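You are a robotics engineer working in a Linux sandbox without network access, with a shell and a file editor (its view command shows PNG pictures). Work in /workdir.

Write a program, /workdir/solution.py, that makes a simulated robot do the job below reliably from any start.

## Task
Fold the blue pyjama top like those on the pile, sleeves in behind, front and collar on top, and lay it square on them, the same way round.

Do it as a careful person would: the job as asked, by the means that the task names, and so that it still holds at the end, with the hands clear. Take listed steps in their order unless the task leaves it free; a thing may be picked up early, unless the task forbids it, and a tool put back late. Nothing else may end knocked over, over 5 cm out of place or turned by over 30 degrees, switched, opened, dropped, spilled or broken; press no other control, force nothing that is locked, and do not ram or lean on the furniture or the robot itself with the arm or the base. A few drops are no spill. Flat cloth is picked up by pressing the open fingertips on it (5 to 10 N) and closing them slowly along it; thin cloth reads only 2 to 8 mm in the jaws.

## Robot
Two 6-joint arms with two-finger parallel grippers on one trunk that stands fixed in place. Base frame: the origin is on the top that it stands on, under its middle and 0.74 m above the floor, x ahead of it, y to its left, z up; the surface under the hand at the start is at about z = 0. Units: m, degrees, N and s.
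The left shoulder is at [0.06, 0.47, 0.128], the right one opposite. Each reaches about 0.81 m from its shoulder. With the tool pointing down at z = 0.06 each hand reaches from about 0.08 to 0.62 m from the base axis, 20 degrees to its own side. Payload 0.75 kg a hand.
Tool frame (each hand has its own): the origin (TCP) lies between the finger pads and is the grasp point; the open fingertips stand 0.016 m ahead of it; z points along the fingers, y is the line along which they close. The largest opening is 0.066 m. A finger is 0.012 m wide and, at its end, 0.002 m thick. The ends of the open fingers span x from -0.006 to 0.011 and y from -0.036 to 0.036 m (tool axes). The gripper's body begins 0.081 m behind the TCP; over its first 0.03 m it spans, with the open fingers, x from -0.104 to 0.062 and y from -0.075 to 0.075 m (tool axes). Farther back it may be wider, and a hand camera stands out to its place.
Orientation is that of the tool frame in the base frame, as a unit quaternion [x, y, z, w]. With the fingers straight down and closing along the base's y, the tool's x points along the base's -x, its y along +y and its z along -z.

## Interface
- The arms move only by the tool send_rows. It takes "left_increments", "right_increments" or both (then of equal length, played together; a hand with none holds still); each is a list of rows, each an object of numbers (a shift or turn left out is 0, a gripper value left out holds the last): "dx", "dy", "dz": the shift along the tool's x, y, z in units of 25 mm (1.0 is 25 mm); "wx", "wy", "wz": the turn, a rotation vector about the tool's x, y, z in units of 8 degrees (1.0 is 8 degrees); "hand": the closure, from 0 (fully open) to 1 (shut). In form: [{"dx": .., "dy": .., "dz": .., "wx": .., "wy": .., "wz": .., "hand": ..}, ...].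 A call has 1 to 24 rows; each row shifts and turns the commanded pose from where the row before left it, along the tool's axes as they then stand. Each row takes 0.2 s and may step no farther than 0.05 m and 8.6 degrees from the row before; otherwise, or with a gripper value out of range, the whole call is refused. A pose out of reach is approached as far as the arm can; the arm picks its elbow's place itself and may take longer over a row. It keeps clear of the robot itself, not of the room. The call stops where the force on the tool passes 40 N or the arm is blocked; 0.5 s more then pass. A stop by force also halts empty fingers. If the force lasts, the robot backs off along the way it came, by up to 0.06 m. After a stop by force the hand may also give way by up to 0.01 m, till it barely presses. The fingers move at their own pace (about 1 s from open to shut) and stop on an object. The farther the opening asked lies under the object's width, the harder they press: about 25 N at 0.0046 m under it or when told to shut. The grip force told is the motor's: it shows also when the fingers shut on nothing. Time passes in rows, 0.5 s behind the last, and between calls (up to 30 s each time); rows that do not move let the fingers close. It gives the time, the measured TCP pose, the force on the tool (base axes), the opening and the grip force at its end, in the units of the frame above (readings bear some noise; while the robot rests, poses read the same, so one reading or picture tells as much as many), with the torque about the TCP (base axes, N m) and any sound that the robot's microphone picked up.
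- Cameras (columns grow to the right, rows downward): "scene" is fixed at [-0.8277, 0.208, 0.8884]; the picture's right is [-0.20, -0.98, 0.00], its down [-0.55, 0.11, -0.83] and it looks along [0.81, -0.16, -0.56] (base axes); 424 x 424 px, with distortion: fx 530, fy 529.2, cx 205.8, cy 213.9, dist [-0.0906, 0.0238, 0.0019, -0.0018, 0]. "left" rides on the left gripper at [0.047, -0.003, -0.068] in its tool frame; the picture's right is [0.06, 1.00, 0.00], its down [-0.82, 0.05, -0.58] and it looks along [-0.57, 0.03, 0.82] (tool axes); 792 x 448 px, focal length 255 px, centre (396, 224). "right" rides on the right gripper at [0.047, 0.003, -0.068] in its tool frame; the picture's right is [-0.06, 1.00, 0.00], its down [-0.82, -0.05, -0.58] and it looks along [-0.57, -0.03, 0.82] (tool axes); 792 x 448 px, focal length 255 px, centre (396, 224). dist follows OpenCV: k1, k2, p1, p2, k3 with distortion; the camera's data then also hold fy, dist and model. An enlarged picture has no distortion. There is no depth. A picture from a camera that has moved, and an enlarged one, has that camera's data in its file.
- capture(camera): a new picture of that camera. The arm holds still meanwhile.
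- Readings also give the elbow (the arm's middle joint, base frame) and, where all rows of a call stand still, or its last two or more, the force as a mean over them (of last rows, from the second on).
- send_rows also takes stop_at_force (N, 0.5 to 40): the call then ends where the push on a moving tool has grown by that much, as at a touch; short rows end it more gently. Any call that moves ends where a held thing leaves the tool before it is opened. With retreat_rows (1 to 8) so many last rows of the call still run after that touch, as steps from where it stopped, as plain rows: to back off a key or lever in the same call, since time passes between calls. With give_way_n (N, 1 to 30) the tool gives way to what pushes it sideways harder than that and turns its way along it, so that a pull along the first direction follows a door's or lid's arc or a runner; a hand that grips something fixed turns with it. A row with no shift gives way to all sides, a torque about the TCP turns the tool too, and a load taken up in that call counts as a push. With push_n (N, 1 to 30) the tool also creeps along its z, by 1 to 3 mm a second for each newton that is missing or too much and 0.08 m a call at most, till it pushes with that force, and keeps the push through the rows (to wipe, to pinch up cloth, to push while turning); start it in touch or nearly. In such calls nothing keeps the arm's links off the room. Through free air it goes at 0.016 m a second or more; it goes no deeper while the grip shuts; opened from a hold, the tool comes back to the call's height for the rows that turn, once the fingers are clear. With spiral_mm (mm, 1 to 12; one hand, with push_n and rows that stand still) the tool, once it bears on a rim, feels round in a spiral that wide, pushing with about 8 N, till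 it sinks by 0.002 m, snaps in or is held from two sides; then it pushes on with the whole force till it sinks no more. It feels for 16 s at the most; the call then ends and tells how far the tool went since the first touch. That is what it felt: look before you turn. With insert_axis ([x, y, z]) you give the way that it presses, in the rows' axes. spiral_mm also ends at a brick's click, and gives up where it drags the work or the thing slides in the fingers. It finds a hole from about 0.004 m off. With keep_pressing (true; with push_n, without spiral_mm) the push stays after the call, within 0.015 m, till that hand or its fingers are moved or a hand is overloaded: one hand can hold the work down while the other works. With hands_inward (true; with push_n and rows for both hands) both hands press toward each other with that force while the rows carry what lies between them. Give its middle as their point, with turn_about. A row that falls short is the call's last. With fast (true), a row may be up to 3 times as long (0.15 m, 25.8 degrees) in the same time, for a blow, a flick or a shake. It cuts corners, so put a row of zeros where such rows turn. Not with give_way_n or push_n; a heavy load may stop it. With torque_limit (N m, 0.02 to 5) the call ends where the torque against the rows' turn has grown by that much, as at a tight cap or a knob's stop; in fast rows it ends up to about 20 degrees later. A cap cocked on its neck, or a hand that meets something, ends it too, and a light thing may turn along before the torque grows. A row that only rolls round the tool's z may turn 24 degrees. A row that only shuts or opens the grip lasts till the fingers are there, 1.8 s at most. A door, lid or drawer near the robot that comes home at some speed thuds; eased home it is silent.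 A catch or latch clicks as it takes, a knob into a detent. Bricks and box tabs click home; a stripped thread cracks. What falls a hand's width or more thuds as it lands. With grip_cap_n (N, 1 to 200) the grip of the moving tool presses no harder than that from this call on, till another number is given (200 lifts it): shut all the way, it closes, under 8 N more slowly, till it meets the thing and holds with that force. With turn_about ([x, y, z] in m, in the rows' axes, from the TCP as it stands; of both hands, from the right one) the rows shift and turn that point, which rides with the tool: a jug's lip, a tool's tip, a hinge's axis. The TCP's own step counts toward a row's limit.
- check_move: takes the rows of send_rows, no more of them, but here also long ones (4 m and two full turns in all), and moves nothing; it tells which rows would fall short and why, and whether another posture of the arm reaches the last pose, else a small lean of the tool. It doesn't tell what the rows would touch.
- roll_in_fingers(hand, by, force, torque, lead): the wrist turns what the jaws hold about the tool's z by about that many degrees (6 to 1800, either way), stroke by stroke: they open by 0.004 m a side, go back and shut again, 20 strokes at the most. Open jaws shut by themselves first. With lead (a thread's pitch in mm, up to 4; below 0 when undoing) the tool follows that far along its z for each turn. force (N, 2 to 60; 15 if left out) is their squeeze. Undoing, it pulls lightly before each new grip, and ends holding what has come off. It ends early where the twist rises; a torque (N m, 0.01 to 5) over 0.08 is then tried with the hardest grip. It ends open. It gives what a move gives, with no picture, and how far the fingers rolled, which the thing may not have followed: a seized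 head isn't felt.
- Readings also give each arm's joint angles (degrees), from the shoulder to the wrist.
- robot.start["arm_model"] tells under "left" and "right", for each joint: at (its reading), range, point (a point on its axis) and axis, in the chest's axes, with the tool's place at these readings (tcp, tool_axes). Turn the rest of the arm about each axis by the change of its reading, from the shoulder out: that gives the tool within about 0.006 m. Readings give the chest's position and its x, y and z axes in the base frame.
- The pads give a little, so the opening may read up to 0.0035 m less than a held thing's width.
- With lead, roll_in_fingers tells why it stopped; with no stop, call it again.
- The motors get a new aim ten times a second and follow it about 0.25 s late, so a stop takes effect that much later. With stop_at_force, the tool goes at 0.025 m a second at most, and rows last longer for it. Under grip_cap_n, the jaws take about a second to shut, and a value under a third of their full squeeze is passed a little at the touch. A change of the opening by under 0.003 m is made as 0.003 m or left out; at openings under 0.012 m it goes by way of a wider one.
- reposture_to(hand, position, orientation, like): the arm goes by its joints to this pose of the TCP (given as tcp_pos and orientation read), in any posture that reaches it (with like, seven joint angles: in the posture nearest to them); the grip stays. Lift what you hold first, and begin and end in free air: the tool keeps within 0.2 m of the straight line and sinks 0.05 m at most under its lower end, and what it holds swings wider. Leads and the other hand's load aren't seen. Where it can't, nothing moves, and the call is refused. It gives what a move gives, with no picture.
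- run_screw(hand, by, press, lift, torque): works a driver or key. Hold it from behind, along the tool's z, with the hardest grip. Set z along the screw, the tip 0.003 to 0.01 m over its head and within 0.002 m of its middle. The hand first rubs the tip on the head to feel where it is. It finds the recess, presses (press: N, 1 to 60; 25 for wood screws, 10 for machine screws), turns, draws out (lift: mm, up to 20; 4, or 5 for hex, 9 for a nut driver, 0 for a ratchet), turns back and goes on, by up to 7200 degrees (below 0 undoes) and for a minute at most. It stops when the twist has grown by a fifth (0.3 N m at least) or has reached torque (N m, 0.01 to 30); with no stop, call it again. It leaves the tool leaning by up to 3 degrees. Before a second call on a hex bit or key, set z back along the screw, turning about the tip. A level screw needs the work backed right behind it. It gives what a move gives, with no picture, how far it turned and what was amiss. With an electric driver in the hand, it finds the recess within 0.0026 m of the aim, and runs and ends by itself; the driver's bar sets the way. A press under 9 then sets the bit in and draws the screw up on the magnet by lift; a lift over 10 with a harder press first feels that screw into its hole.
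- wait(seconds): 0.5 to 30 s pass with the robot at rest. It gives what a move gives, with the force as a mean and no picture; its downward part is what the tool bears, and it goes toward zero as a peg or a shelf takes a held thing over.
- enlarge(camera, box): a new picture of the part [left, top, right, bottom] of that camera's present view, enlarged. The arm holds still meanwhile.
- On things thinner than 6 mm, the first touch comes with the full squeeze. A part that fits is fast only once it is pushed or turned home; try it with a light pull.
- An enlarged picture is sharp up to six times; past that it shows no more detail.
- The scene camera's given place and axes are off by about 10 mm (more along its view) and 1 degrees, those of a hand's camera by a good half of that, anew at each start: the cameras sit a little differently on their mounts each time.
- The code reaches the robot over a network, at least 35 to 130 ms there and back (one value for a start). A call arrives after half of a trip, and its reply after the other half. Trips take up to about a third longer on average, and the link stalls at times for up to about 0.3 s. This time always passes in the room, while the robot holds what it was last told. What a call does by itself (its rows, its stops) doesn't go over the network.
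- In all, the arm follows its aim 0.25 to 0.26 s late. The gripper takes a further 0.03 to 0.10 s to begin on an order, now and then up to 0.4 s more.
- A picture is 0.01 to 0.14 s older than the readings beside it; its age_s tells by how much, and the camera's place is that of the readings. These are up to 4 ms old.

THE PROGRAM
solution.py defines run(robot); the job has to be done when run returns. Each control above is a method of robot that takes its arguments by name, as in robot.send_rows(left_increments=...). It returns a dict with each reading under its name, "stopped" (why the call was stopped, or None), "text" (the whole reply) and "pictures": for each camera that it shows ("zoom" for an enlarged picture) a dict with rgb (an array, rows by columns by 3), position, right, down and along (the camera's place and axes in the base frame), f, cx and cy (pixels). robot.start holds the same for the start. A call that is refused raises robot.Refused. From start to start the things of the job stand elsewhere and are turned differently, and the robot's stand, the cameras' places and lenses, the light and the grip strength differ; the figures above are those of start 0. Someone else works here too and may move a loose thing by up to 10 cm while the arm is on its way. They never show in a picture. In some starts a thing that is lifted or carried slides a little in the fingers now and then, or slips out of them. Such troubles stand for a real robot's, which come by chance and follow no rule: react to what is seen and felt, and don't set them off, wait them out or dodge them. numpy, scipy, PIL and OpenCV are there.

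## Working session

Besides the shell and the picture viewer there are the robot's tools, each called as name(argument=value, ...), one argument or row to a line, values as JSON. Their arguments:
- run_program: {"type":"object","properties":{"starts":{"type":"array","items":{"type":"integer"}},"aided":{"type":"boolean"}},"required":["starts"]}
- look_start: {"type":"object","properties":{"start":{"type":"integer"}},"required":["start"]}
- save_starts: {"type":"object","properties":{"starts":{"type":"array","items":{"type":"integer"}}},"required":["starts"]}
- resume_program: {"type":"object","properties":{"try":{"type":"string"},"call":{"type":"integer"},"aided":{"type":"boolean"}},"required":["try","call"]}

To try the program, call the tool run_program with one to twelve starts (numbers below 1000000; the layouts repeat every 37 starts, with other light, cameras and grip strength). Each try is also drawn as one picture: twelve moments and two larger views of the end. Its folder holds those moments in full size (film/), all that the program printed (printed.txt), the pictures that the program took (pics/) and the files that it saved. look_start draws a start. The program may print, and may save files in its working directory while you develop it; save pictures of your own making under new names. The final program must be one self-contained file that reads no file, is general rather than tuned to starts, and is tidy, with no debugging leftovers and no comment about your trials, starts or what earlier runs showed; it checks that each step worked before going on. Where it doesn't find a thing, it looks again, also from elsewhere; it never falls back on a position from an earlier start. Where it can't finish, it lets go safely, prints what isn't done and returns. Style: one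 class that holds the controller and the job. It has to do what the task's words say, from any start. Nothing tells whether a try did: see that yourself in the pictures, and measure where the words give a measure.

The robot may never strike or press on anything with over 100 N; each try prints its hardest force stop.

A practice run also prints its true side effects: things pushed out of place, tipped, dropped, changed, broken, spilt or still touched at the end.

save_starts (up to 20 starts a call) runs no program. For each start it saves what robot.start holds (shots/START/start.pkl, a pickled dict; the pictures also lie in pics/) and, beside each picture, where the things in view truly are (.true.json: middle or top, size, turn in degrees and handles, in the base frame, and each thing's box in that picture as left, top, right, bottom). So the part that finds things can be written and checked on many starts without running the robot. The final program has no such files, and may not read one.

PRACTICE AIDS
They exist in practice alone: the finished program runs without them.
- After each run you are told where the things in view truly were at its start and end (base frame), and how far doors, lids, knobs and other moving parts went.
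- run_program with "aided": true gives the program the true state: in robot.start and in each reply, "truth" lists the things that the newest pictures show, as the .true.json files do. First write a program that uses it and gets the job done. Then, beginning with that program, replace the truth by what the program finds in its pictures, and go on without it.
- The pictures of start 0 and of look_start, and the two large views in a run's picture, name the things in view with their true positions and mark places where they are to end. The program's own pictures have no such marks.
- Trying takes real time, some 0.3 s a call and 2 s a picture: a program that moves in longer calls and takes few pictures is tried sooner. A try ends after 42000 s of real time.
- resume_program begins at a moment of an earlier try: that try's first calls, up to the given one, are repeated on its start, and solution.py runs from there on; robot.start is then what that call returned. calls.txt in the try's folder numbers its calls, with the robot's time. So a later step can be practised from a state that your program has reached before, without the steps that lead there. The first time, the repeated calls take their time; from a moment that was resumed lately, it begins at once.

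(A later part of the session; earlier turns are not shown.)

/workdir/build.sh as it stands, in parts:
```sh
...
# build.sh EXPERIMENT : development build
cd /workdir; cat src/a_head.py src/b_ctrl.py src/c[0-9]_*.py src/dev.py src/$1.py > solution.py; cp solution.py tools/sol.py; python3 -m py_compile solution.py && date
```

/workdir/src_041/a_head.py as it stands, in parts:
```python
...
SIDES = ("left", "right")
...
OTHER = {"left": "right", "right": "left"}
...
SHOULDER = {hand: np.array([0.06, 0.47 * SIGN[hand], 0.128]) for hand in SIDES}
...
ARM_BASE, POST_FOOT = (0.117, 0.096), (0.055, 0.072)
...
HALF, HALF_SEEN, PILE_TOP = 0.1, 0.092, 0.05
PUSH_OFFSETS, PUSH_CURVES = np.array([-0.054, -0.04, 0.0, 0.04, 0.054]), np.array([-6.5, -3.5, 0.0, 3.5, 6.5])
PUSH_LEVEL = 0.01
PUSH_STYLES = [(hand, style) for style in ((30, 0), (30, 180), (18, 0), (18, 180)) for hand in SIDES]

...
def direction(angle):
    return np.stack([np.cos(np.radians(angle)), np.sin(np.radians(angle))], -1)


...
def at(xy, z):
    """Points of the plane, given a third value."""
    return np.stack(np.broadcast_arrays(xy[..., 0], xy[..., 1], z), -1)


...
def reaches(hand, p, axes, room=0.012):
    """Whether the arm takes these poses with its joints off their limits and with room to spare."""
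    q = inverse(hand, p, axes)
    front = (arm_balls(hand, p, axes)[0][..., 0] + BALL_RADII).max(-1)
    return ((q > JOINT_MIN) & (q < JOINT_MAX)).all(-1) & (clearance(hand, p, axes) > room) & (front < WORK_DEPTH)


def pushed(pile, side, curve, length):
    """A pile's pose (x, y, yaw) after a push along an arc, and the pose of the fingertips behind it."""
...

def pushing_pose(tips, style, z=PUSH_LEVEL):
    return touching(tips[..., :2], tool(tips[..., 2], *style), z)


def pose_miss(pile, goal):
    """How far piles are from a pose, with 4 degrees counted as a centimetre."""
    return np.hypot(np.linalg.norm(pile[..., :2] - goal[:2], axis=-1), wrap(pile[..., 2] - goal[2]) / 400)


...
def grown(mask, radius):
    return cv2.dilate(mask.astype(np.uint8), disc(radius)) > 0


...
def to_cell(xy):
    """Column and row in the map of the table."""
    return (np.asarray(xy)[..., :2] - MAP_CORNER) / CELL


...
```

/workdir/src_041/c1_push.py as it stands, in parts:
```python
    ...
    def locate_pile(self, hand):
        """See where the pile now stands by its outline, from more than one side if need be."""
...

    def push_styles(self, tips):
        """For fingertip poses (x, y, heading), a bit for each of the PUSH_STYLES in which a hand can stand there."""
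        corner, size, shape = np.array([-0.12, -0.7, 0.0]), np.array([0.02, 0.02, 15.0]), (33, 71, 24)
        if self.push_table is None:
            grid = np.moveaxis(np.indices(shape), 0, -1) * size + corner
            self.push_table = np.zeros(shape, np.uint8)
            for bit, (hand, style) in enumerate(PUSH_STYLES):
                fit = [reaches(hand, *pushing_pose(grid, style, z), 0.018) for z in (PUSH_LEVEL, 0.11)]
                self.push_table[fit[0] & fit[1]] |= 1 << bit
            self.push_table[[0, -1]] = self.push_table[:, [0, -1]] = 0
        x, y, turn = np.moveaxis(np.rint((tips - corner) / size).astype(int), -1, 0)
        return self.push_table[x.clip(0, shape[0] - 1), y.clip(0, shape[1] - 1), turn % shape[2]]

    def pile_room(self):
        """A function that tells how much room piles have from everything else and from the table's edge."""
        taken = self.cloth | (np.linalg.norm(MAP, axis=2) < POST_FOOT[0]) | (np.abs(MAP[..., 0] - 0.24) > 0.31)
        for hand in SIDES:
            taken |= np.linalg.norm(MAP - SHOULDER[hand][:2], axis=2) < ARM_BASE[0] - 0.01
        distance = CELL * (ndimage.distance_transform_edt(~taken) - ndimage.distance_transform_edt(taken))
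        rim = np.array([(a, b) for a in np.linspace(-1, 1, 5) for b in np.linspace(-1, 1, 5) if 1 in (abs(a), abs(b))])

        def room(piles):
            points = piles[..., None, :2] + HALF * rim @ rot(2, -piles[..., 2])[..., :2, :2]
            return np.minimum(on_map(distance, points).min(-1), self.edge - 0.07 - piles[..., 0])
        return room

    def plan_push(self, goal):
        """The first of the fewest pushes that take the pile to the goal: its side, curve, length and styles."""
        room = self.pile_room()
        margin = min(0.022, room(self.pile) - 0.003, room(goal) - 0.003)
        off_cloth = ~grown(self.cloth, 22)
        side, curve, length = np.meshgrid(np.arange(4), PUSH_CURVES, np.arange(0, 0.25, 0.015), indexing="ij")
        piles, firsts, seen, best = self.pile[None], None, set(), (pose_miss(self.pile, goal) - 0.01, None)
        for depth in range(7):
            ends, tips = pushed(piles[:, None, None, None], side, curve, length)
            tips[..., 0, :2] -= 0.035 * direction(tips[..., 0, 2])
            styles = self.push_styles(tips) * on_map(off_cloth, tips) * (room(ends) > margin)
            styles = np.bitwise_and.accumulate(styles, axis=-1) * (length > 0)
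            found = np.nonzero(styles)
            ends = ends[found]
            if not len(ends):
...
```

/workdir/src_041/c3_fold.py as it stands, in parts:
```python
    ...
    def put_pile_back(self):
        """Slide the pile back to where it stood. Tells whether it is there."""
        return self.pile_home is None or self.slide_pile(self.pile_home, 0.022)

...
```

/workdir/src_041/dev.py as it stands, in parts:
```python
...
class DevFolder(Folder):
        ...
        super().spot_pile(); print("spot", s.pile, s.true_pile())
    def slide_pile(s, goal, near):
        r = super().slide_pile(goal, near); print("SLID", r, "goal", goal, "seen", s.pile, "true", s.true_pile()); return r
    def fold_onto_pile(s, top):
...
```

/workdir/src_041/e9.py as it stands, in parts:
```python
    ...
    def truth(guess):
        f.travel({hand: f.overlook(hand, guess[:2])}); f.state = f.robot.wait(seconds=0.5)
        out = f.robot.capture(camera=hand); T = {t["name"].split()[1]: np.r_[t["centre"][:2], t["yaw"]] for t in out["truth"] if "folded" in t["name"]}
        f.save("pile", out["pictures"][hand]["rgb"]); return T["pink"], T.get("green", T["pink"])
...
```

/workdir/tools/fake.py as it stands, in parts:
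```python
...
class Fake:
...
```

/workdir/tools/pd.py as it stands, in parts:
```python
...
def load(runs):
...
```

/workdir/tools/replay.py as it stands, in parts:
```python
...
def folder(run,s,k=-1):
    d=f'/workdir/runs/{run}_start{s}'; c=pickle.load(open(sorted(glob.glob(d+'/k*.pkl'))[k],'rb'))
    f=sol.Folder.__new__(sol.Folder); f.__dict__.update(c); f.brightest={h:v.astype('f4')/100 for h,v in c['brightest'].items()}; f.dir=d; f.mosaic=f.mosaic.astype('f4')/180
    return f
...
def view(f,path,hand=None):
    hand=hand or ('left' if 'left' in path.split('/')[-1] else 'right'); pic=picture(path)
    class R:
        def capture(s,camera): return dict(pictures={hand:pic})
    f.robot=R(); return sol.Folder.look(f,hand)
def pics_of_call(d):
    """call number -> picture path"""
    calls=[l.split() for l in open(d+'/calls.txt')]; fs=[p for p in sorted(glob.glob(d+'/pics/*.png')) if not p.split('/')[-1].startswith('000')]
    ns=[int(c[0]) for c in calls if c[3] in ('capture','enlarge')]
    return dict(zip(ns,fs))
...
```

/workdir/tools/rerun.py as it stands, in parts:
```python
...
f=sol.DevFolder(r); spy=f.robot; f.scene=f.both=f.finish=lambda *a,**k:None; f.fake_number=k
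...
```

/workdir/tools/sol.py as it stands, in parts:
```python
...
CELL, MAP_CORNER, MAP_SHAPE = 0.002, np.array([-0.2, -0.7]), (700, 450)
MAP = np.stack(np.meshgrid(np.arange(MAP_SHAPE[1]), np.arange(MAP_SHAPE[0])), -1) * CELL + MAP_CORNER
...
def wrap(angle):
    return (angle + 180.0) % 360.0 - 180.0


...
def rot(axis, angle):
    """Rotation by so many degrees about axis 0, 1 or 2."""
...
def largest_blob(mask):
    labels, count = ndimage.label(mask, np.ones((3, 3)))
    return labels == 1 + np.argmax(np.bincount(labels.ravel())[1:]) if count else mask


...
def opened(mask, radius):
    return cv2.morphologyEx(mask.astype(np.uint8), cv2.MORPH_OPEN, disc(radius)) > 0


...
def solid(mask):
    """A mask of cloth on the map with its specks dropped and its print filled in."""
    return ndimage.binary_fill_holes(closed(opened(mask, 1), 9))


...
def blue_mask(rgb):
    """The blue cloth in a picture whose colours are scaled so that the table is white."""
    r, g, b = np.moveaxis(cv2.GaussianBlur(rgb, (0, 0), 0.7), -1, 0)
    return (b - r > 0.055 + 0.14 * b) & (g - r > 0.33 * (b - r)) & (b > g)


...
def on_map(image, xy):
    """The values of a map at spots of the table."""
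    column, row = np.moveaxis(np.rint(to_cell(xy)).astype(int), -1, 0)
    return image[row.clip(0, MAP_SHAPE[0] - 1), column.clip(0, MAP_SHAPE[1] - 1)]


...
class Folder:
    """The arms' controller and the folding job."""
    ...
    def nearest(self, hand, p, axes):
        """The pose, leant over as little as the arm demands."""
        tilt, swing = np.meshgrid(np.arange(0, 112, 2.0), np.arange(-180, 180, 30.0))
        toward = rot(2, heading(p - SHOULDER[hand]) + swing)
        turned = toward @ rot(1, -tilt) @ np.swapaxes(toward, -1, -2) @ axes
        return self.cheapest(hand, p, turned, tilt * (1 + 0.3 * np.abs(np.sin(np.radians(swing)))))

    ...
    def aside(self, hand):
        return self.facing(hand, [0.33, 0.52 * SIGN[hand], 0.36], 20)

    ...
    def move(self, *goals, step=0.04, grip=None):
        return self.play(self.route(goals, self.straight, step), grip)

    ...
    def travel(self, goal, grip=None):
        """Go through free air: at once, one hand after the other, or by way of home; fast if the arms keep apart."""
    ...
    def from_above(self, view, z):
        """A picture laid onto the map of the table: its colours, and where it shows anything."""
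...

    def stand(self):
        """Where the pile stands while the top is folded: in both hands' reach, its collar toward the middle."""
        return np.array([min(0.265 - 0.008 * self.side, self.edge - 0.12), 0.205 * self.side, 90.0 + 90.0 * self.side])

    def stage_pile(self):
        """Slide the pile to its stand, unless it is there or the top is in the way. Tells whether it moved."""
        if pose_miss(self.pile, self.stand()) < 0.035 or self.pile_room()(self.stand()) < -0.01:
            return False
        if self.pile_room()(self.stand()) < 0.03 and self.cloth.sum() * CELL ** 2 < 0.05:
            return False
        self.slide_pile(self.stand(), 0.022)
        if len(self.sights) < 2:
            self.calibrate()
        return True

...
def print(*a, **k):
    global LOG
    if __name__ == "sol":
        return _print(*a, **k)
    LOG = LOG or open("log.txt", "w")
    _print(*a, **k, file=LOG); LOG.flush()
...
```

View /workdir/v/n.png

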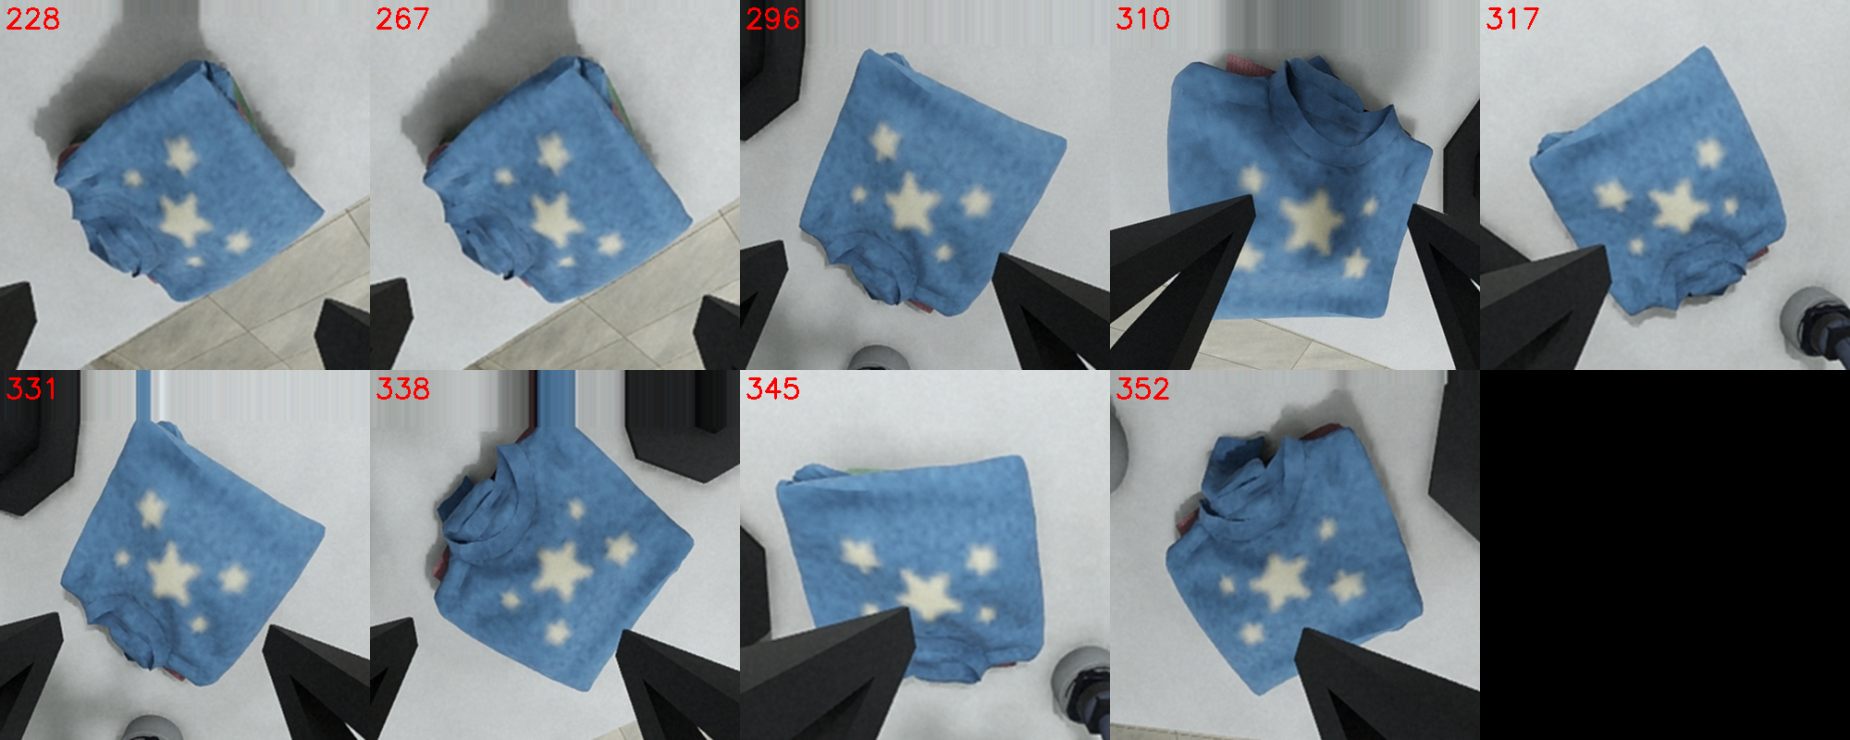

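```bash
cd /workdir && cat > /tmp/tr.py <<'E'
import sys,re; sys.path.insert(0,'/workdir/tools')
from replay import *; from sol import *; import pd
num=pd.num
def fit_shape(inside, shown, expected, shape):
    evidence = np.where(shown, np.where(inside, 1, -1), 0).astype(np.float32)
    near = np.linalg.norm(MAP - expected[:2], axis=2) < 0.16
    offers=[]
    for yaw in expected[2] + np.arange(-44, 45, 2):
        kernel = ndimage.rotate(shape, -yaw, reshape=False, order=1)
        score = near * cv2.filter2D(evidence, -1, kernel)
        offers.append((score.max() / shape.sum(), *MAP[np.unravel_index(score.argmax(), MAP_SHAPE)], yaw))
    return np.array(max(offers))
E1=[];E2=[];E3=[]
for d in sorted(glob.glob('/workdir/runs/022_start*')):
    s=int(d.split('start')[1]); f=folder('022',s); P=pics_of_call(d); L=open(d+'/log.txt').read().split('\n')
    i=max(k for k,l in enumerate(L) if l.startswith('[outline]')); n0=int(re.search(r'#(\d+)',L[i])[1]); m=re.search(r'pile \[(.*?)\] seen \[(.*?)\]',L[i+1]); true0,seen0=num(m[1]),num(m[2])
    f.cloth[:]=False; v=view(f,P[n0]); off=true0-seen0; off[2]=wrap(off[2])
    shapes={}
    for z in (0.062,0.075):
        rgb,shown=f.from_above(v,z); mask=largest_blob(opened(solid(blue_mask(rgb)&shown),3))
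        offs=np.stack(np.meshgrid(*[np.arange(-80,81)]*2),-1)*CELL
        sh=on_map(mask if z<.07 else mask&blue_mask(rgb),seen0[:2]+offs@rot(2,seen0[2])[:2,:2].T).astype('f4'); shapes[z]=cv2.GaussianBlur(sh,(0,0),3 if z<.07 else 2)
    T=[(num(m[1]),num(m[2])) for m in (re.search(r'seen \[(.*?)\] pink \[(.*?)\]',l) for l in L[i:]) if m]
    ns=[n for n in P if n>n0 and 'zoom' not in P[n] and 'scene' not in P[n]]
    for (seen,true),n in zip(T,ns):
        v=view(f,P[n]); e=lambda p:np.r_[(p[:2]+off[:2]-true[:2])*1000,wrap(p[2]+off[2]-true[2])]
        rgb,shown=f.from_above(v,0.062); a=fit_shape(solid(blue_mask(rgb)&shown),shown,seen,shapes[0.062])
        rgb,shown=f.from_above(v,0.075); b=fit_shape(blue_mask(rgb)&shown,shown,seen,shapes[0.075])
        E1.append(e(seen));E2.append(e(a[1:]));E3.append(e(b[1:]))
    k=len(T); print(s,k,'old',np.abs(E1[-k:]).max(0).round(),'outline',np.abs(E2[-k:]).max(0).round(),'print',np.abs(E3[-k:]).max(0).round(),a[0].round(2),b[0].round(2),flush=True)
for E in (E1,E2,E3): print(np.sqrt((np.array(E)**2).mean(0)).round(1))
E
python3 /tmp/tr.py
```

```text
Traceback (most recent call last):
  File "/tmp/tr.py", line 16, in <module>
    i=max(k for k,l in enumerate(L) if l.startswith('[outline]')); n0=int(re.search(r'#(\d+)',L[i])[1]); m=re.search(r'pile \[(.*?)\] seen \[(.*?)\]',L[i+1]); true0,seen0=num(m[1]),num(m[2])
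                                                                                                                                                                               ~^^^
TypeError: 'NoneType' object is not subscriptable
```

```bash
cd /workdir && grep -v "carry\|press\|tips\|^   #" runs/022_start232/log.txt | tail -32 | cut -c1-170; ls runs/022_start232/*.pkl
```

```text
TUCK [ 2.    -0.076  0.115  0.092]
[tucked] #281 t=310.3 wall=2101 | l [0.334 0.521 0.357] e[ 4.  1. -3.] F[0.4, 0.7, 0.7] g65.9 | r [ 0.138 -0.144  0.135] e[  2.   0. -12.] F[1.1, -0.3, -4.4] g65.9
[outline] #284 t=313.9 wall=2104 | l [0.334 0.521 0.357] e[ 4.  1. -3.] F[1.2, 0.5, 1.1] g65.9 | r [ 0.156 -0.33   0.363] e[  1.   2. -11.] F[1.4, 0.8, -3.6] g65.9
   sides [(134, 116), (87, 74), (91, 75), (134, 128)]
NEAT False
push [ 0.     3.5    0.075 32.   ] right expect [ 0.339 -0.207 16.106]
   t=324.1 seen [ 0.348 -0.23  12.106] pink [ 0.348 -0.227 14.   ] green [ 0.329 -0.22  12.   ]
push [  3.     -6.5     0.195 128.   ] right expect [  0.273  -0.396 -60.517]
   t=337.4 seen [  0.284  -0.418 -42.517] pink [  0.293  -0.416 -47.   ] green [  0.287  -0.389 -47.   ]
push [  0.     -6.5     0.045 170.   ] right expect [  0.312  -0.453 -59.276]
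   t=348.3 seen [  0.322  -0.466 -51.276] pink [  0.328  -0.462 -54.   ] green [  0.32   -0.434 -54.   ]
push [  2.     -3.5     0.045 136.   ] right expect [  0.297  -0.429 -60.3  ]
   t=357.8 seen [  0.304  -0.446 -54.3  ] pink [  0.309  -0.436 -58.   ] green [  0.309  -0.42  -57.   ]
push [  2.    -3.5    0.03 170.  ] right expect [  0.288  -0.421 -60.316]
   t=368.5 seen [  0.304  -0.446 -56.316] pink [  0.307  -0.433 -59.   ] green [  0.306  -0.416 -58.   ]
push [  2.     -6.5     0.015 170.   ] right expect [  0.296  -0.433 -61.902]
   t=377.9 seen [  0.3    -0.442 -57.902] pink [  0.307  -0.433 -59.   ] green [  0.306  -0.416 -58.   ]
push [2.   0.   0.21 8.  ] right expect [  0.188  -0.264 -57.902]
   t=391.4 seen [  0.196  -0.276 -47.902] pink [  0.197  -0.269 -50.   ] green [  0.203  -0.254 -48.   ]
push [  0.    -3.5    0.06 162.  ] right expect [  0.231  -0.324 -59.934]
   t=402.3 seen [  0.236  -0.32  -55.934] pink [  0.239  -0.315 -58.   ] green [  0.241  -0.301 -56.   ]
push [  2.     0.     0.06 170.  ] right expect [  0.202  -0.27  -55.934]
   t=413.9 seen [  0.206  -0.292 -43.934] pink [  0.21   -0.281 -49.   ] green [  0.217  -0.266 -47.   ]
push [  0.     -6.5     0.045 162.   ] right expect [  0.233  -0.327 -60.693]
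   t=425.7 seen [  0.24   -0.324 -54.693] pink [  0.244  -0.321 -58.   ] green [  0.246  -0.307 -55.   ]
push [  2.      0.      0.105 170.   ] right expect [  0.179  -0.238 -54.693]
   t=437.3 seen [  0.19   -0.26  -46.693] pink [  0.187  -0.249 -48.   ] green [  0.196  -0.235 -45.   ]
push [ 0.    -6.5    0.045 35.   ] right expect [  0.216  -0.297 -63.452]
   t=448.8 seen [  0.218  -0.296 -59.452] pink [  0.22   -0.292 -62.   ] green [  0.222  -0.279 -59.   ]
SLID False goal [  0.197  -0.266 -61.525] seen [  0.218  -0.296 -59.452] true [  0.22   -0.292 -62.   ]
BACK False
RESULT corners [[-68, -104], [102, -105], [107, 84], [-110, 96]] own [[-39, 21], [-28, -47], [86, 51], [-85, 103], [19, 99]] centre [[4, -5]] 0.064 top 0.094 open 0.24 pi
runs/022_start232/k083_63.3.pkl
runs/022_start232/k173_165.5.pkl
runs/022_start232/k196_195.6.pkl
runs/022_start232/k211_217.9.pkl
runs/022_start232/k240_256.1.pkl
runs/022_start232/k256_271.8.pkl
runs/022_start232/k263_281.6.pkl
runs/022_start232/k270_292.7.pkl
runs/022_start232/k277_302.7.pkl
runs/022_start232/k284_313.9.pkl
runs/022_start232/v253.pkl
runs/022_start232/v381.pkl
```

```bash
cd /workdir && python3 - <<'E'
s=open('/tmp/tr.py').read()
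s=s.replace("m=re.search(r'pile \\[(.*?)\\] seen \\[(.*?)\\]',L[i+1]); true0,seen0=num(m[1]),num(m[2])","true0=seen0=f.pile")
s=s.replace("e=lambda p:np.r_[(p[:2]+off[:2]-true[:2])*1000,wrap(p[2]+off[2]-true[2])]","e=lambda p:np.r_[(p[:2]-true[:2])@rot(2,true[2])[:2,:2]*1000,wrap(p[2]-true[2])]")
s=s.replace("k=len(T); print(s,k,'old',np.abs(E1[-k:]).max(0).round(),'outline',np.abs(E2[-k:]).max(0).round(),'print',np.abs(E3[-k:]).max(0).round()","k=len(T); print(s,k,*[f'{np.mean(E[-k:],0).round()} sd {np.std(E[-k:],0).round()} |' for E in (E1,E2,E3)]")
open('/tmp/tr.py','w').write(s)
E
python3 /tmp/tr.py
```

```text
223 4 [ 7. -8.  1.] sd [5. 5. 2.] | [8. 3. 1.] sd [2. 3. 1.] | [2. 8. 2.] sd [3. 4. 1.] | 0.88 0.78
225 8 [  4. -13.  -2.] sd [1. 3. 1.] | [-5. -1. -8.] sd [2. 2. 1.] | [-0.  0. -7.] sd [1. 2. 1.] | 0.84 0.76
226 4 [15. -4.  2.] sd [2. 2. 1.] | [ -2. -16.  -1.] sd [2. 3. 1.] | [ -3. -11.  -2.] sd [1. 2. 1.] | 0.88 0.82
227 6 [  7. -15.   2.] sd [3. 5. 1.] | [ 6. -8. -0.] sd [4. 4. 1.] | [ 3. -5.  1.] sd [2. 5. 1.] | 0.79 0.67
231 2 [ 8. -2.  3.] sd [1. 3. 0.] | [ 7. -6.  6.] sd [2. 2. 1.] | [ 4. -1.  8.] sd [2. 1. 1.] | 0.87 0.78
232 12 [ 3. -7.  2.] sd [4. 3. 2.] | [-15.  18.   5.] sd [1. 3. 1.] | [-12.  21.   5.] sd [1. 2. 1.] | 0.8 0.77
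233 6 [ 2. -7.  4.] sd [2. 1. 1.] | [ 0. -8.  1.] sd [1. 1. 1.] | [-2. -6.  2.] sd [0. 1. 1.] | 0.92 0.82
235 5 [ -2. -15.  -4.] sd [2. 5. 1.] | [-24. -22.  -5.] sd [1. 6. 1.] | [-26. -19.  -5.] sd [1. 6. 1.] | 0.86 0.69
238 9 [ 9. -9.  3.] sd [2. 2. 2.] | [11.  4.  3.] sd [0. 1. 0.] | [13.  7.  4.] sd [1. 1. 1.] | 0.87 0.8
245 9 [  6. -19.  -3.] sd [3. 3. 1.] | [ -3. -17.  -6.] sd [2. 1. 1.] | [ -0. -16.  -6.] sd [1. 1. 1.] | 0.65 0.59
247 7 [  5. -11.  -0.] sd [3. 1. 2.] | [  1. -11.  -2.] sd [2. 2. 1.] | [-3. -7. -1.] sd [2. 1. 1.] | 0.74 0.6
255 4 [ 5.  6. -1.] sd [2. 3. 1.] | [ 2. 18.  3.] sd [3. 4. 1.] | [-1. 20.  3.] sd [3. 4. 1.] | 0.79 0.72
[ 6.9 11.9  2.9]
[10.2 13.3  4.4]
[ 9.5 13.3  4.4]
```

```bash
cd /workdir && python3 - <<'E'
import re
s=open('src/c1_push.py').read()
a=s.index("    def push_styles(self, tips):"); b=s.index("    def stand(self):")
new='''    def push_styles(self, tips):
        """For fingertip poses (x, y, heading), a bit for each of the PUSH_STYLES in which a hand can stand there."""
        corner, size, shape = np.array([-0.12, -0.7, 0.0]), np.array([0.02, 0.02, 15.0]), (33, 71, 24)
        if self.push_table is None:
            grid = np.moveaxis(np.indices(shape), 0, -1) * size + corner
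            self.push_table = np.zeros(shape, np.uint8)
            for bit, (hand, style) in enumerate(PUSH_STYLES):
                fit = [reaches(hand, *pushing_pose(drawn_back(grid, back), style, z), 0.018)
                       for back, z in ((0.0, PUSH_LEVEL), PUSH_ABOVE)]
                self.push_table[fit[0] & fit[1]] |= 1 << bit
            self.push_table[[0, -1]] = self.push_table[:, [0, -1]] = 0
        x, y, turn = np.moveaxis(np.rint((tips - corner) / size).astype(int), -1, 0)
        return self.push_table[x.clip(0, shape[0] - 1), y.clip(0, shape[1] - 1), turn % shape[2]]

    def pile_room(self):
        """A function that tells how much room piles have from everything else and from the table's edge."""
        taken = self.cloth | (np.linalg.norm(MAP, axis=2) < POST_FOOT[0]) | (np.abs(MAP[..., 0] - 0.24) > 0.31)
        for hand in SIDES:
            taken |= np.linalg.norm(MAP - SHOULDER[hand][:2], axis=2) < ARM_BASE[0] - 0.01
        distance = CELL * (ndimage.distance_transform_edt(~taken) - ndimage.distance_transform_edt(taken))
        rim = np.array([(a, b) for a in np.linspace(-1, 1, 5) for b in np.linspace(-1, 1, 5) if 1 in (abs(a), abs(b))])

        def room(piles):
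            points = piles[..., None, :2] + HALF * rim @ rot(2, -piles[..., 2])[..., :2, :2]
            return np.minimum(on_map(distance, points).min(-1), self.edge - 0.07 - piles[..., 0])
        return room

    def push_options(self, goal):
        """A function that tells where each of the PUSHES takes piles, and in which styles it can be made, if any."""
        room, off_cloth = self.pile_room(), ~grown(self.cloth, 22)

        def options(piles):
            ends, tips = pushed(piles[..., None, None, None, :], *PUSHES)
            tips[..., 0, :] = drawn_back(tips[..., 0, :], PUSH_RUN_UP)
            styles = np.bitwise_and.accumulate(self.push_styles(tips) * on_map(off_cloth, tips), axis=-1)
            margin = np.minimum(np.minimum(room(piles), room(goal)) - 0.003, 0.022)[..., None, None, None]
            styles[styles > 0] *= room(ends[styles > 0]) > np.broadcast_to(margin, styles.shape)[styles > 0]
            return ends, np.bitwise_and.accumulate(styles, axis=-1) * (PUSHES[2] > 0.02)
        return options

    def push_planner(self, goal):
        """A function that gives a pile's best push toward the goal (side, curve, length, styles), or None.

        Each pose is given the cost of what is left to do from there, allowing for pushes that stray.
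        """
        options, effort = self.push_options(goal), 1 + 2 * PUSHES[2]
        size, shape = np.array([0.02, 0.02, 7.5]), np.array([22, 32, 41])
        middle = np.array([0.25, 0.28 * self.side, goal[2]])

        def place(piles):
            return np.moveaxis(at(piles - middle, wrap(piles[..., 2] - goal[2])) / size + (shape - 1) / 2, -1, 0)

        def leaving(piles):
            return np.minimum((pose_miss(piles, goal) / 0.014) ** 2, 20)

        poses = middle + size * (np.moveaxis(np.indices(shape), 0, -1) - (shape - 1) / 2)
        links = [np.where(styles, np.ravel_multi_index(np.rint(place(ends)).astype(int), shape, "clip"), -1)
                 for ends, styles in map(options, poses)]
        costs = leaving(poses)
        for _ in range(12):
            ahead = np.append(ndimage.gaussian_filter(costs, 0.45), np.inf)
            costs = np.minimum(costs, [(effort + ahead[link]).min((-1, -2, -3)) for link in links])

        def plan(pile):
            ends, styles = options(pile)
            ahead = ndimage.map_coordinates(ndimage.gaussian_filter(costs, 0.3), place(ends), order=1, mode="nearest")
            cost = np.where(styles, effort + np.minimum(ahead, leaving(ends) + 0.5), np.inf)
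            best = np.unravel_index(cost.argmin(), cost.shape)
            return (*(part[best] for part in PUSHES), styles[best]) if cost[best] < leaving(pile) else None
        return plan

    def push(self, side, curve, length, styles):
        """Slide the pile along an arc with the tips of the open fingers. Gives the hand that did it."""
        tips = pushed(self.pile, side, curve, np.linspace(0, length + PUSH_GIVE[0], 2 + int(length / 0.02)))[1]
        tips[1:, 2] += curve * PUSH_GIVE[1]
        low = [drawn_back(tips[0], PUSH_RUN_UP), *tips, drawn_back(tips[-1], PUSH_RUN_UP)]
        way = np.array([drawn_back(low[0], PUSH_ABOVE[0]), *low, drawn_back(low[-1], PUSH_ABOVE[0])])
        levels = np.r_[PUSH_ABOVE[1], np.full(len(low), PUSH_LEVEL), PUSH_ABOVE[1]]
        offers = []
        for bit, (hand, style) in enumerate(PUSH_STYLES):
            if int(styles) >> bit & 1:
                p, axes = pushing_pose(way, style, levels)
                reach = np.linalg.norm(p - SHOULDER[hand], axis=1).max()
                offers.append((10 * (~reaches(hand, p, axes, 0.008)).sum() + reach + 0.08 * (bit // 2), hand, p, axes))
        _, hand, p, axes = min(offers, key=lambda offer: offer[0])
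        poses = [{hand: self.nearest(hand, *pose)} for pose in zip(p, axes)]
        self.travel({**poses[0], OTHER[hand]: self.aside(OTHER[hand])}, 0.0)
        self.move(poses[1], step=0.03)
        self.move(*poses[2:-1], step=0.02)
        self.move(poses[-1])
        self.pile = pushed(self.pile, side, curve, length)[0]
        return hand

    def slide_pile(self, goal):
        """Push the pile to a pose, looking at it after every push. Tells whether it got there."""
        if pose_miss(self.pile, goal) > 0.02:
            plan = self.push_planner(goal)
            for _ in range(14):
                push = plan(self.pile)
                if push is None:
                    break
                self.locate_pile(self.push(*push))
        return pose_miss(self.pile, goal) < 0.04

'''
s=s[:a]+new+s[b:]
s=s.replace("self.slide_pile(self.stand(), 0.022)","self.slide_pile(self.stand())")
open('src/c1_push.py','w').write(s)
s=open('src/c3_fold.py').read(); s=s.replace("self.slide_pile(self.pile_home, 0.022)","self.slide_pile(self.pile_home)"); open('src/c3_fold.py','w').write(s)
s=open('src/dev.py').read(); s=s.replace("def slide_pile(s, goal, near):\n        r = super().slide_pile(goal, near)","def slide_pile(s, goal):\n        r = super().slide_pile(goal)"); open('src/dev.py','w').write(s)
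s=open('src/a_head.py').read()
s=s.replace('''PUSH_LEVEL = 0.01
''','''PUSHES = np.meshgrid(np.arange(4), PUSH_CURVES, np.arange(0, 0.25, 0.015), indexing="ij")

# The fingertips push at this level, after this run-up, to which they come down from this far behind and this high.
PUSH_LEVEL, PUSH_RUN_UP, PUSH_ABOVE = 0.01, 0.03, (0.025, 0.11)

# By how much cloth and arm give in a push: along it, and in degrees for each unit of its curve.
PUSH_GIVE = (0.005, 0.5)
''')
s=s.replace('''def pushing_pose(''','''def drawn_back(tips, distance):
    return at(tips[..., :2] - distance * direction(tips[..., 2]), tips[..., 2])


def pushing_pose(''')
s=s.replace('''with 4 degrees counted as a centimetre."""
    return np.hypot(np.linalg.norm(pile[..., :2] - goal[:2], axis=-1), wrap(pile[..., 2] - goal[2]) / 400)''','''with 5 degrees counted as a centimetre."""
    return np.hypot(np.linalg.norm(pile[..., :2] - goal[:2], axis=-1), wrap(pile[..., 2] - goal[2]) / 500)''')
open('src/a_head.py','w').write(s)
E
./build.sh e16; cat tools/tr.py; ls runs/0{22,24,25,27,28}_start*/k*.pkl | wc -l
cat > tools/simpush.py <<'E'
"""simpush.py [layouts]: the push planner against a noisy model, out (with the heap) and back."""
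import sys,os,time,glob,pickle; sys.path.insert(0,'/workdir/tools')
from fake import *; from tr import truth; from sol import *; import cv2
rnd=np.random.default_rng(1); N=int(os.environ.get('N',30))
def heap(k,T):
    for f in sorted(glob.glob('/workdir/runs/0[2-4]*_start*/k*.pkl')):
        if int(f.split('start')[1].split('/')[0])%37==k and f==sorted(glob.glob(os.path.dirname(f)+'/k*.pkl'))[0]:
            c=pickle.load(open(f,'rb'))['cloth']
            if .01<c.sum()*CELL**2<.05: return c
    b=T['blue']; m=np.zeros(MAP_SHAPE,'u1'); c=np.array(b['own_corners'])[:,:2]; cv2.fillConvexPoly(m,cv2.convexHull(to_cell(np.vstack([c,np.array(b['corners'])[:,:2]])).astype('i4')),1); return m>0
def trial(f,plan,start,goal,loaded):
    bias=rnd.normal(size=3)*([.006,.006,2.5] if loaded else [.002,.002,1.5]); true=start.copy(); room=f.pile_room(); low=room(true)
    see=lambda:true+at(rot(2,true[2])[:2,:2]@bias[:2],bias[2])+rnd.normal(size=3)*[.0025,.0025,1.5]; seen=start
    for n in range(15):
        p=plan(seen) if n<14 else None
        if p is None: break
        side,curve,length,_=p; e=pushed(seen,side,curve,length)[0]; A=rot(2,e[2]+90*side)[:2,:2]; d=(true-seen)[:2]@A
        true=at(e[:2]+A@(np.array([0,d[1]])+rnd.normal(size=2)*[.004,.003+.03*length]),e[2]-curve*(.4 if loaded else .1)+rnd.normal()*3+(true[2]-seen[2])*.3+d[1]*-300*min(length/.1,1)*0)
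        seen=see(); low=min(low,room(true))
    return n,np.linalg.norm((true-goal)[:2]),abs(wrap(true[2]-goal[2])),low
table=None
for k in [int(a) for a in sys.argv[1:]] or range(37):
    f=sol.Folder(Fake(k)); f.push_table=table; T=truth(k); f.side=1 if T['pink']['centre'][1]>0 else -1; f.edge=min(.56,{5:.37,33:.362,22:.42,4:.416}.get(k,.5)) if f.side>0 else .56
    home=np.r_[T['pink']['centre'][:2],T['pink']['yaw']-3]; out=[k,home.round(2)]
    for loaded in (0,1):
        f.cloth=np.zeros(MAP_SHAPE,bool) if loaded else heap(k,T); r=f.pile_room()(f.stand())
        if not loaded and r<.03: out.append(f'blocked {r:.2f}'); f.cloth[:]=False
        t=time.time(); a,b=(f.stand(),home) if loaded else (home,f.stand()); plan=f.push_planner(b); t=time.time()-t
        R=np.array([trial(f,plan,a+loaded*rnd.normal(size=3)*[.008,.008,4],b,loaded) for _ in range(N)])
        out.append(f'| n {R[:,0].mean():.1f}/{R[:,0].max():.0f} d {R[:,1].mean()*1000:.0f}/{R[:,1].max()*1000:.0f} yaw {R[:,2].mean():.0f}/{R[:,2].max():.0f} room {R[:,3].min()*1000:.0f} {t:.0f}s')
    table=f.push_table; print(*out,flush=True)
E
(python3 tools/simpush.py 24 22 10 33 > /tmp/a.txt 2>&1 &  python3 tools/simpush.py 11 13 5 29 > /tmp/b.txt 2>&1; wait); cat /tmp/a.txt /tmp/b.txt
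```

```text
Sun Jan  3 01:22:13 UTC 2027
import json,glob,numpy as np
def truth(k):
    T={}
    for f in glob.glob(f'/workdir/shots/{k%37}/pics/*.true.json'):
        for t in json.load(open(f))['things']: T[t['name'].replace('folded ','').split()[0]]=t
    return T
502
Traceback (most recent call last):
  File "/workdir/tools/simpush.py", line 28, in <module>
    t=time.time(); a,b=(f.stand(),home) if loaded else (home,f.stand()); plan=f.push_planner(b); t=time.time()-t
                                                                              ^^^^^^^^^^^^^^
AttributeError: 'Folder' object has no attribute 'push_planner'
Traceback (most recent call last):
  File "/workdir/tools/simpush.py", line 28, in <module>
    t=time.time(); a,b=(f.stand(),home) if loaded else (home,f.stand()); plan=f.push_planner(b); t=time.time()-t
                                                                              ^^^^^^^^^^^^^^
AttributeError: 'Folder' object has no attribute 'push_planner'Traceback (most recent call last):
  File "<stdin>", line 3, in <module>
ValueError: substring not found
```

```bash
cd /workdir && grep -n "def " src/c1_push.py; head -8 src/c2_spread.py
```

```text
4:    def viewpoint(self, hand, radius):
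15:    def locate_pile(self, hand):
27:    def push_styles(self, tips):
40:    def pile_room(self):
48:        def room(piles):
53:    def plan_push(self, goal):
85:    def push(self, side, curve, length, styles):
107:    def slide_pile(self, goal, near_enough):

    def stand(self):
        """Where the pile stands while the top is folded: in both hands' reach, its collar toward the middle."""
        return np.array([min(0.265 - 0.008 * self.side, self.edge - 0.12), 0.205 * self.side, 90.0 + 90.0 * self.side])

    def stage_pile(self):
        """Slide the pile to its stand, unless it is there or the top is in the way. Tells whether it moved."""
        if pose_miss(self.pile, self.stand()) < 0.035 or self.pile_room()(self.stand()) < -0.01:
```

```bash
cd /workdir && python3 - <<'E'
s=open('src/c1_push.py').read()
a=s.index("    def push_styles(self, tips):")
new='''    def push_styles(self, tips):
        """For fingertip poses (x, y, heading), a bit for each of the PUSH_STYLES in which a hand can stand there."""
        corner, size, shape = np.array([-0.12, -0.7, 0.0]), np.array([0.02, 0.02, 15.0]), (33, 71, 24)
        if self.push_table is None:
            grid = np.moveaxis(np.indices(shape), 0, -1) * size + corner
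            self.push_table = np.zeros(shape, np.uint8)
            for bit, (hand, style) in enumerate(PUSH_STYLES):
                fit = [reaches(hand, *pushing_pose(drawn_back(grid, back), style, z), 0.018)
                       for back, z in ((0.0, PUSH_LEVEL), PUSH_ABOVE)]
                self.push_table[fit[0] & fit[1]] |= 1 << bit
            self.push_table[[0, -1]] = self.push_table[:, [0, -1]] = 0
        x, y, turn = np.moveaxis(np.rint((tips - corner) / size).astype(int), -1, 0)
        return self.push_table[x.clip(0, shape[0] - 1), y.clip(0, shape[1] - 1), turn % shape[2]]

    def pile_room(self):
        """A function that tells how much room piles have from everything else and from the table's edge."""
        taken = self.cloth | (np.linalg.norm(MAP, axis=2) < POST_FOOT[0]) | (np.abs(MAP[..., 0] - 0.24) > 0.31)
        for hand in SIDES:
            taken |= np.linalg.norm(MAP - SHOULDER[hand][:2], axis=2) < ARM_BASE[0] - 0.01
        distance = CELL * (ndimage.distance_transform_edt(~taken) - ndimage.distance_transform_edt(taken))
        rim = np.array([(a, b) for a in np.linspace(-1, 1, 5) for b in np.linspace(-1, 1, 5) if 1 in (abs(a), abs(b))])

        def room(piles):
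            points = piles[..., None, :2] + HALF * rim @ rot(2, -piles[..., 2])[..., :2, :2]
            return np.minimum(on_map(distance, points).min(-1), self.edge - 0.07 - piles[..., 0])
        return room

    def push_options(self, goal):
        """A function that tells where each of the PUSHES takes piles, and in which styles it can be made, if any."""
        room, off_cloth = self.pile_room(), ~grown(self.cloth, 22)

        def options(piles):
            ends, tips = pushed(piles[..., None, None, None, :], *PUSHES)
            tips[..., 0, :] = drawn_back(tips[..., 0, :], PUSH_RUN_UP)
            styles = np.bitwise_and.accumulate(self.push_styles(tips) * on_map(off_cloth, tips), axis=-1)
            margin = np.minimum(np.minimum(room(piles), room(goal)) - 0.003, 0.022)[..., None, None, None]
            styles[styles > 0] *= room(ends[styles > 0]) > np.broadcast_to(margin, styles.shape)[styles > 0]
            return ends, np.bitwise_and.accumulate(styles, axis=-1) * (PUSHES[2] > 0.02)
        return options

    def push_planner(self, goal):
        """A function that gives a pile's best push toward the goal (side, curve, length, styles), or None.

        Each pose is given the cost of what is left to do from there, allowing for pushes that stray.
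        """
        options, effort = self.push_options(goal), 1 + 2 * PUSHES[2]
        size, shape = np.array([0.02, 0.02, 7.5]), np.array([22, 32, 41])
        middle = np.array([0.25, 0.28 * self.side, goal[2]])

        def place(piles):
            return np.moveaxis(at(piles - middle, wrap(piles[..., 2] - goal[2])) / size + (shape - 1) / 2, -1, 0)

        def leaving(piles):
            return np.minimum((pose_miss(piles, goal) / 0.014) ** 2, 20)

        poses = middle + size * (np.moveaxis(np.indices(shape), 0, -1) - (shape - 1) / 2)
        links = [np.where(styles, np.ravel_multi_index(np.rint(place(ends)).astype(int), shape, "clip"), -1)
                 for ends, styles in map(options, poses)]
        costs = leaving(poses)
        for _ in range(12):
            ahead = np.append(ndimage.gaussian_filter(costs, 0.45), np.inf)
            costs = np.minimum(costs, [(effort + ahead[link]).min((-1, -2, -3)) for link in links])

        def plan(pile):
            ends, styles = options(pile)
            ahead = ndimage.map_coordinates(ndimage.gaussian_filter(costs, 0.3), place(ends), order=1, mode="nearest")
            cost = np.where(styles, effort + np.minimum(ahead, leaving(ends) + 0.5), np.inf)
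            best = np.unravel_index(cost.argmin(), cost.shape)
            return (*(part[best] for part in PUSHES), styles[best]) if cost[best] < leaving(pile) else None
        return plan

    def push(self, side, curve, length, styles):
        """Slide the pile along an arc with the tips of the open fingers. Gives the hand that did it."""
        tips = pushed(self.pile, side, curve, np.linspace(0, length + PUSH_GIVE[0], 2 + int(length / 0.02)))[1]
        tips[1:, 2] += curve * PUSH_GIVE[1]
        low = [drawn_back(tips[0], PUSH_RUN_UP), *tips, drawn_back(tips[-1], PUSH_RUN_UP)]
        way = np.array([drawn_back(low[0], PUSH_ABOVE[0]), *low, drawn_back(low[-1], PUSH_ABOVE[0])])
        levels = np.r_[PUSH_ABOVE[1], np.full(len(low), PUSH_LEVEL), PUSH_ABOVE[1]]
        offers = []
        for bit, (hand, style) in enumerate(PUSH_STYLES):
            if int(styles) >> bit & 1:
                p, axes = pushing_pose(way, style, levels)
                reach = np.linalg.norm(p - SHOULDER[hand], axis=1).max()
                offers.append((10 * (~reaches(hand, p, axes, 0.008)).sum() + reach + 0.08 * (bit // 2), hand, p, axes))
        _, hand, p, axes = min(offers, key=lambda offer: offer[0])
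        poses = [{hand: self.nearest(hand, *pose)} for pose in zip(p, axes)]
        self.travel({**poses[0], OTHER[hand]: self.aside(OTHER[hand])}, 0.0)
        self.move(poses[1], step=0.03)
        self.move(*poses[2:-1], step=0.02)
        self.move(poses[-1])
        self.pile = pushed(self.pile, side, curve, length)[0]
        return hand

    def slide_pile(self, goal):
        """Push the pile to a pose, looking at it after every push. Tells whether it got there."""
        if pose_miss(self.pile, goal) > 0.02:
            plan = self.push_planner(goal)
            for _ in range(14):
                push = plan(self.pile)
                if push is None:
                    break
                self.locate_pile(self.push(*push))
        return pose_miss(self.pile, goal) < 0.04
'''
s=s[:a]+new
open('src/c1_push.py','w').write(s)
s=open('src/c2_spread.py').read(); s=s.replace("self.slide_pile(self.stand(), 0.022)","self.slide_pile(self.stand())"); open('src/c2_spread.py','w').write(s)
s=open('src/c3_fold.py').read(); s=s.replace("self.slide_pile(self.pile_home, 0.022)","self.slide_pile(self.pile_home)"); open('src/c3_fold.py','w').write(s)
s=open('src/dev.py').read(); s=s.replace("def slide_pile(s, goal, near):\n        r = super().slide_pile(goal, near)","def slide_pile(s, goal):\n        r = super().slide_pile(goal)"); open('src/dev.py','w').write(s)
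s=open('src/a_head.py').read()
s=s.replace('''PUSH_LEVEL = 0.01
''','''PUSHES = np.meshgrid(np.arange(4), PUSH_CURVES, np.arange(0, 0.25, 0.015), indexing="ij")

# The fingertips push at this level, after this run-up, to which they come down from this far behind and this high.
PUSH_LEVEL, PUSH_RUN_UP, PUSH_ABOVE = 0.01, 0.03, (0.025, 0.11)

# By how much cloth and arm give in a push: along it, and in degrees for each unit of its curve.
PUSH_GIVE = (0.005, 0.5)
''')
s=s.replace('''def pushing_pose(''','''def drawn_back(tips, distance):
    return at(tips[..., :2] - distance * direction(tips[..., 2]), tips[..., 2])


def pushing_pose(''')
s=s.replace('''with 4 degrees counted as a centimetre."""
    return np.hypot(np.linalg.norm(pile[..., :2] - goal[:2], axis=-1), wrap(pile[..., 2] - goal[2]) / 400)''','''with 5 degrees counted as a centimetre."""
    return np.hypot(np.linalg.norm(pile[..., :2] - goal[:2], axis=-1), wrap(pile[..., 2] - goal[2]) / 500)''')
open('src/a_head.py','w').write(s)
E
./build.sh e16; (python3 tools/simpush.py 24 22 10 33 > /tmp/a.txt 2>&1 &  python3 tools/simpush.py 11 13 5 29 > /tmp/b.txt 2>&1; wait); cat /tmp/a.txt /tmp/b.txt
```

```text
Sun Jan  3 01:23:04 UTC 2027
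24 [   0.26   -0.26 -114.  ] | n 4.5/7 d 15/164 yaw 4/29 room 21 10s | n 4.7/9 d 12/26 yaw 3/11 room 18 4s
22 [  0.16   0.22 106.  ] | n 3.5/5 d 8/18 yaw 3/10 room 15 4s | n 2.7/5 d 12/24 yaw 3/11 room 22 5s
10 [  0.21  -0.27 -64.  ] | n 3.0/5 d 11/22 yaw 4/9 room 16 5s | n 3.7/7 d 11/27 yaw 5/14 room -2 6s
33 [ 0.06  0.24 89.  ] | n 4.6/6 d 11/21 yaw 3/7 room 2 5s | n 3.3/6 d 10/20 yaw 3/8 room 4 5s
11 [ 0.3   0.45 74.  ] blocked -0.05 | n 4.8/12 d 10/23 yaw 4/8 room 27 10s | n 5.6/12 d 14/32 yaw 3/9 room 14 4s
13 [  0.32   0.52 108.  ] blocked -0.01 | n 4.8/7 d 10/23 yaw 4/11 room 20 5s | n 4.3/8 d 14/30 yaw 3/11 room 18 5s
5 [ 0.2  0.2 69. ] | n 4.4/6 d 10/22 yaw 3/7 room 21 5s | n 4.0/7 d 12/22 yaw 3/11 room 21 5s
29 [ 0.28  0.18 81.  ] | n 4.2/7 d 11/22 yaw 3/12 room 47 5s | n 3.8/8 d 13/32 yaw 3/8 room 38 5s
```

```bash
cd /workdir && cat > /tmp/tune.sh <<'E'
#!/bin/bash
# tune.sh cap s1 s2 tag
mkdir -p /tmp/t$4; cp /workdir/tools/{fake,tr,simpush}.py /tmp/t$4/; sed "s/\*\* 2, 20)/** 2, $1)/; s/gaussian_filter(costs, 0.45)/gaussian_filter(costs, $2)/; s/gaussian_filter(costs, 0.3)/gaussian_filter(costs, $3)/" /workdir/tools/sol.py > /tmp/t$4/sol.py
sed -i "s#/workdir/tools'#/tmp/t$4'#" /tmp/t$4/{fake,simpush}.py; N=150 python3 /tmp/t$4/simpush.py 24 11 33 13 > /tmp/t$4/out.txt 2>&1
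E
chmod +x /tmp/tune.sh; (/tmp/tune.sh 20 0.45 0.3 a; /tmp/tune.sh 60 0.45 0.45 b) & (/tmp/tune.sh 60 0.55 0.45 c; /tmp/tune.sh 30 0.6 0.55 d); wait; tail /tmp/t[a-d]/out.txt
```

```text
==> /tmp/ta/out.txt <==
24 [   0.26   -0.26 -114.  ] | n 4.5/8 d 12/164 yaw 4/29 room 16 12s | n 4.5/14 d 12/93 yaw 4/35 room 16 5s
11 [ 0.3   0.45 74.  ] blocked -0.05 | n 4.3/7 d 10/23 yaw 4/11 room 15 5s | n 5.3/11 d 13/33 yaw 3/14 room 7 5s
33 [ 0.06  0.24 89.  ] | n 4.8/8 d 10/24 yaw 4/13 room -22 6s | n 3.4/8 d 11/31 yaw 4/17 room -24 6s
13 [  0.32   0.52 108.  ] blocked -0.01 | n 4.9/10 d 10/22 yaw 3/10 room 13 6s | n 4.1/10 d 12/32 yaw 3/12 room 6 5s

==> /tmp/tb/out.txt <==
24 [   0.26   -0.26 -114.  ] | n 4.4/10 d 11/27 yaw 3/11 room 23 11s | n 4.6/14 d 12/68 yaw 3/12 room 10 6s
11 [ 0.3   0.45 74.  ] blocked -0.05 | n 4.3/9 d 10/25 yaw 3/11 room 20 6s | n 4.8/9 d 13/33 yaw 3/12 room 8 6s
33 [ 0.06  0.24 89.  ] | n 5.0/14 d 11/111 yaw 4/50 room 7 5s | n 3.4/6 d 11/36 yaw 3/17 room -12 5s
13 [  0.32   0.52 108.  ] blocked -0.01 | n 4.8/9 d 10/23 yaw 3/11 room 13 5s | n 4.0/14 d 13/122 yaw 4/37 room 6 5s

==> /tmp/tc/out.txt <==
24 [   0.26   -0.26 -114.  ] | n 4.4/10 d 10/27 yaw 3/11 room 23 11s | n 4.3/9 d 11/27 yaw 4/13 room 10 5s
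11 [ 0.3   0.45 74.  ] blocked -0.05 | n 4.4/8 d 11/26 yaw 3/12 room 27 6s | n 4.6/10 d 16/37 yaw 4/11 room 7 5s
33 [ 0.06  0.24 89.  ] | n 4.7/12 d 10/25 yaw 4/11 room 1 6s | n 3.2/9 d 11/36 yaw 3/14 room -6 5s
13 [  0.32   0.52 108.  ] blocked -0.01 | n 4.8/9 d 11/25 yaw 4/11 room 20 5s | n 3.7/11 d 13/34 yaw 4/13 room 6 5s

==> /tmp/td/out.txt <==
24 [   0.26   -0.26 -114.  ] | n 4.2/6 d 11/31 yaw 3/12 room 24 11s | n 4.0/10 d 12/30 yaw 4/14 room 14 6s
11 [ 0.3   0.45 74.  ] blocked -0.05 | n 4.3/7 d 11/26 yaw 3/16 room 20 5s | n 4.3/8 d 17/39 yaw 4/11 room 8 6s
33 [ 0.06  0.24 89.  ] | n 4.6/8 d 10/24 yaw 3/13 room 9 5s | n 3.2/6 d 13/36 yaw 3/12 room -6 5s
13 [  0.32   0.52 108.  ] blocked -0.01 | n 4.7/9 d 11/24 yaw 4/13 room 20 5s | n 3.6/14 d 14/34 yaw 4/17 room 7 5s
```

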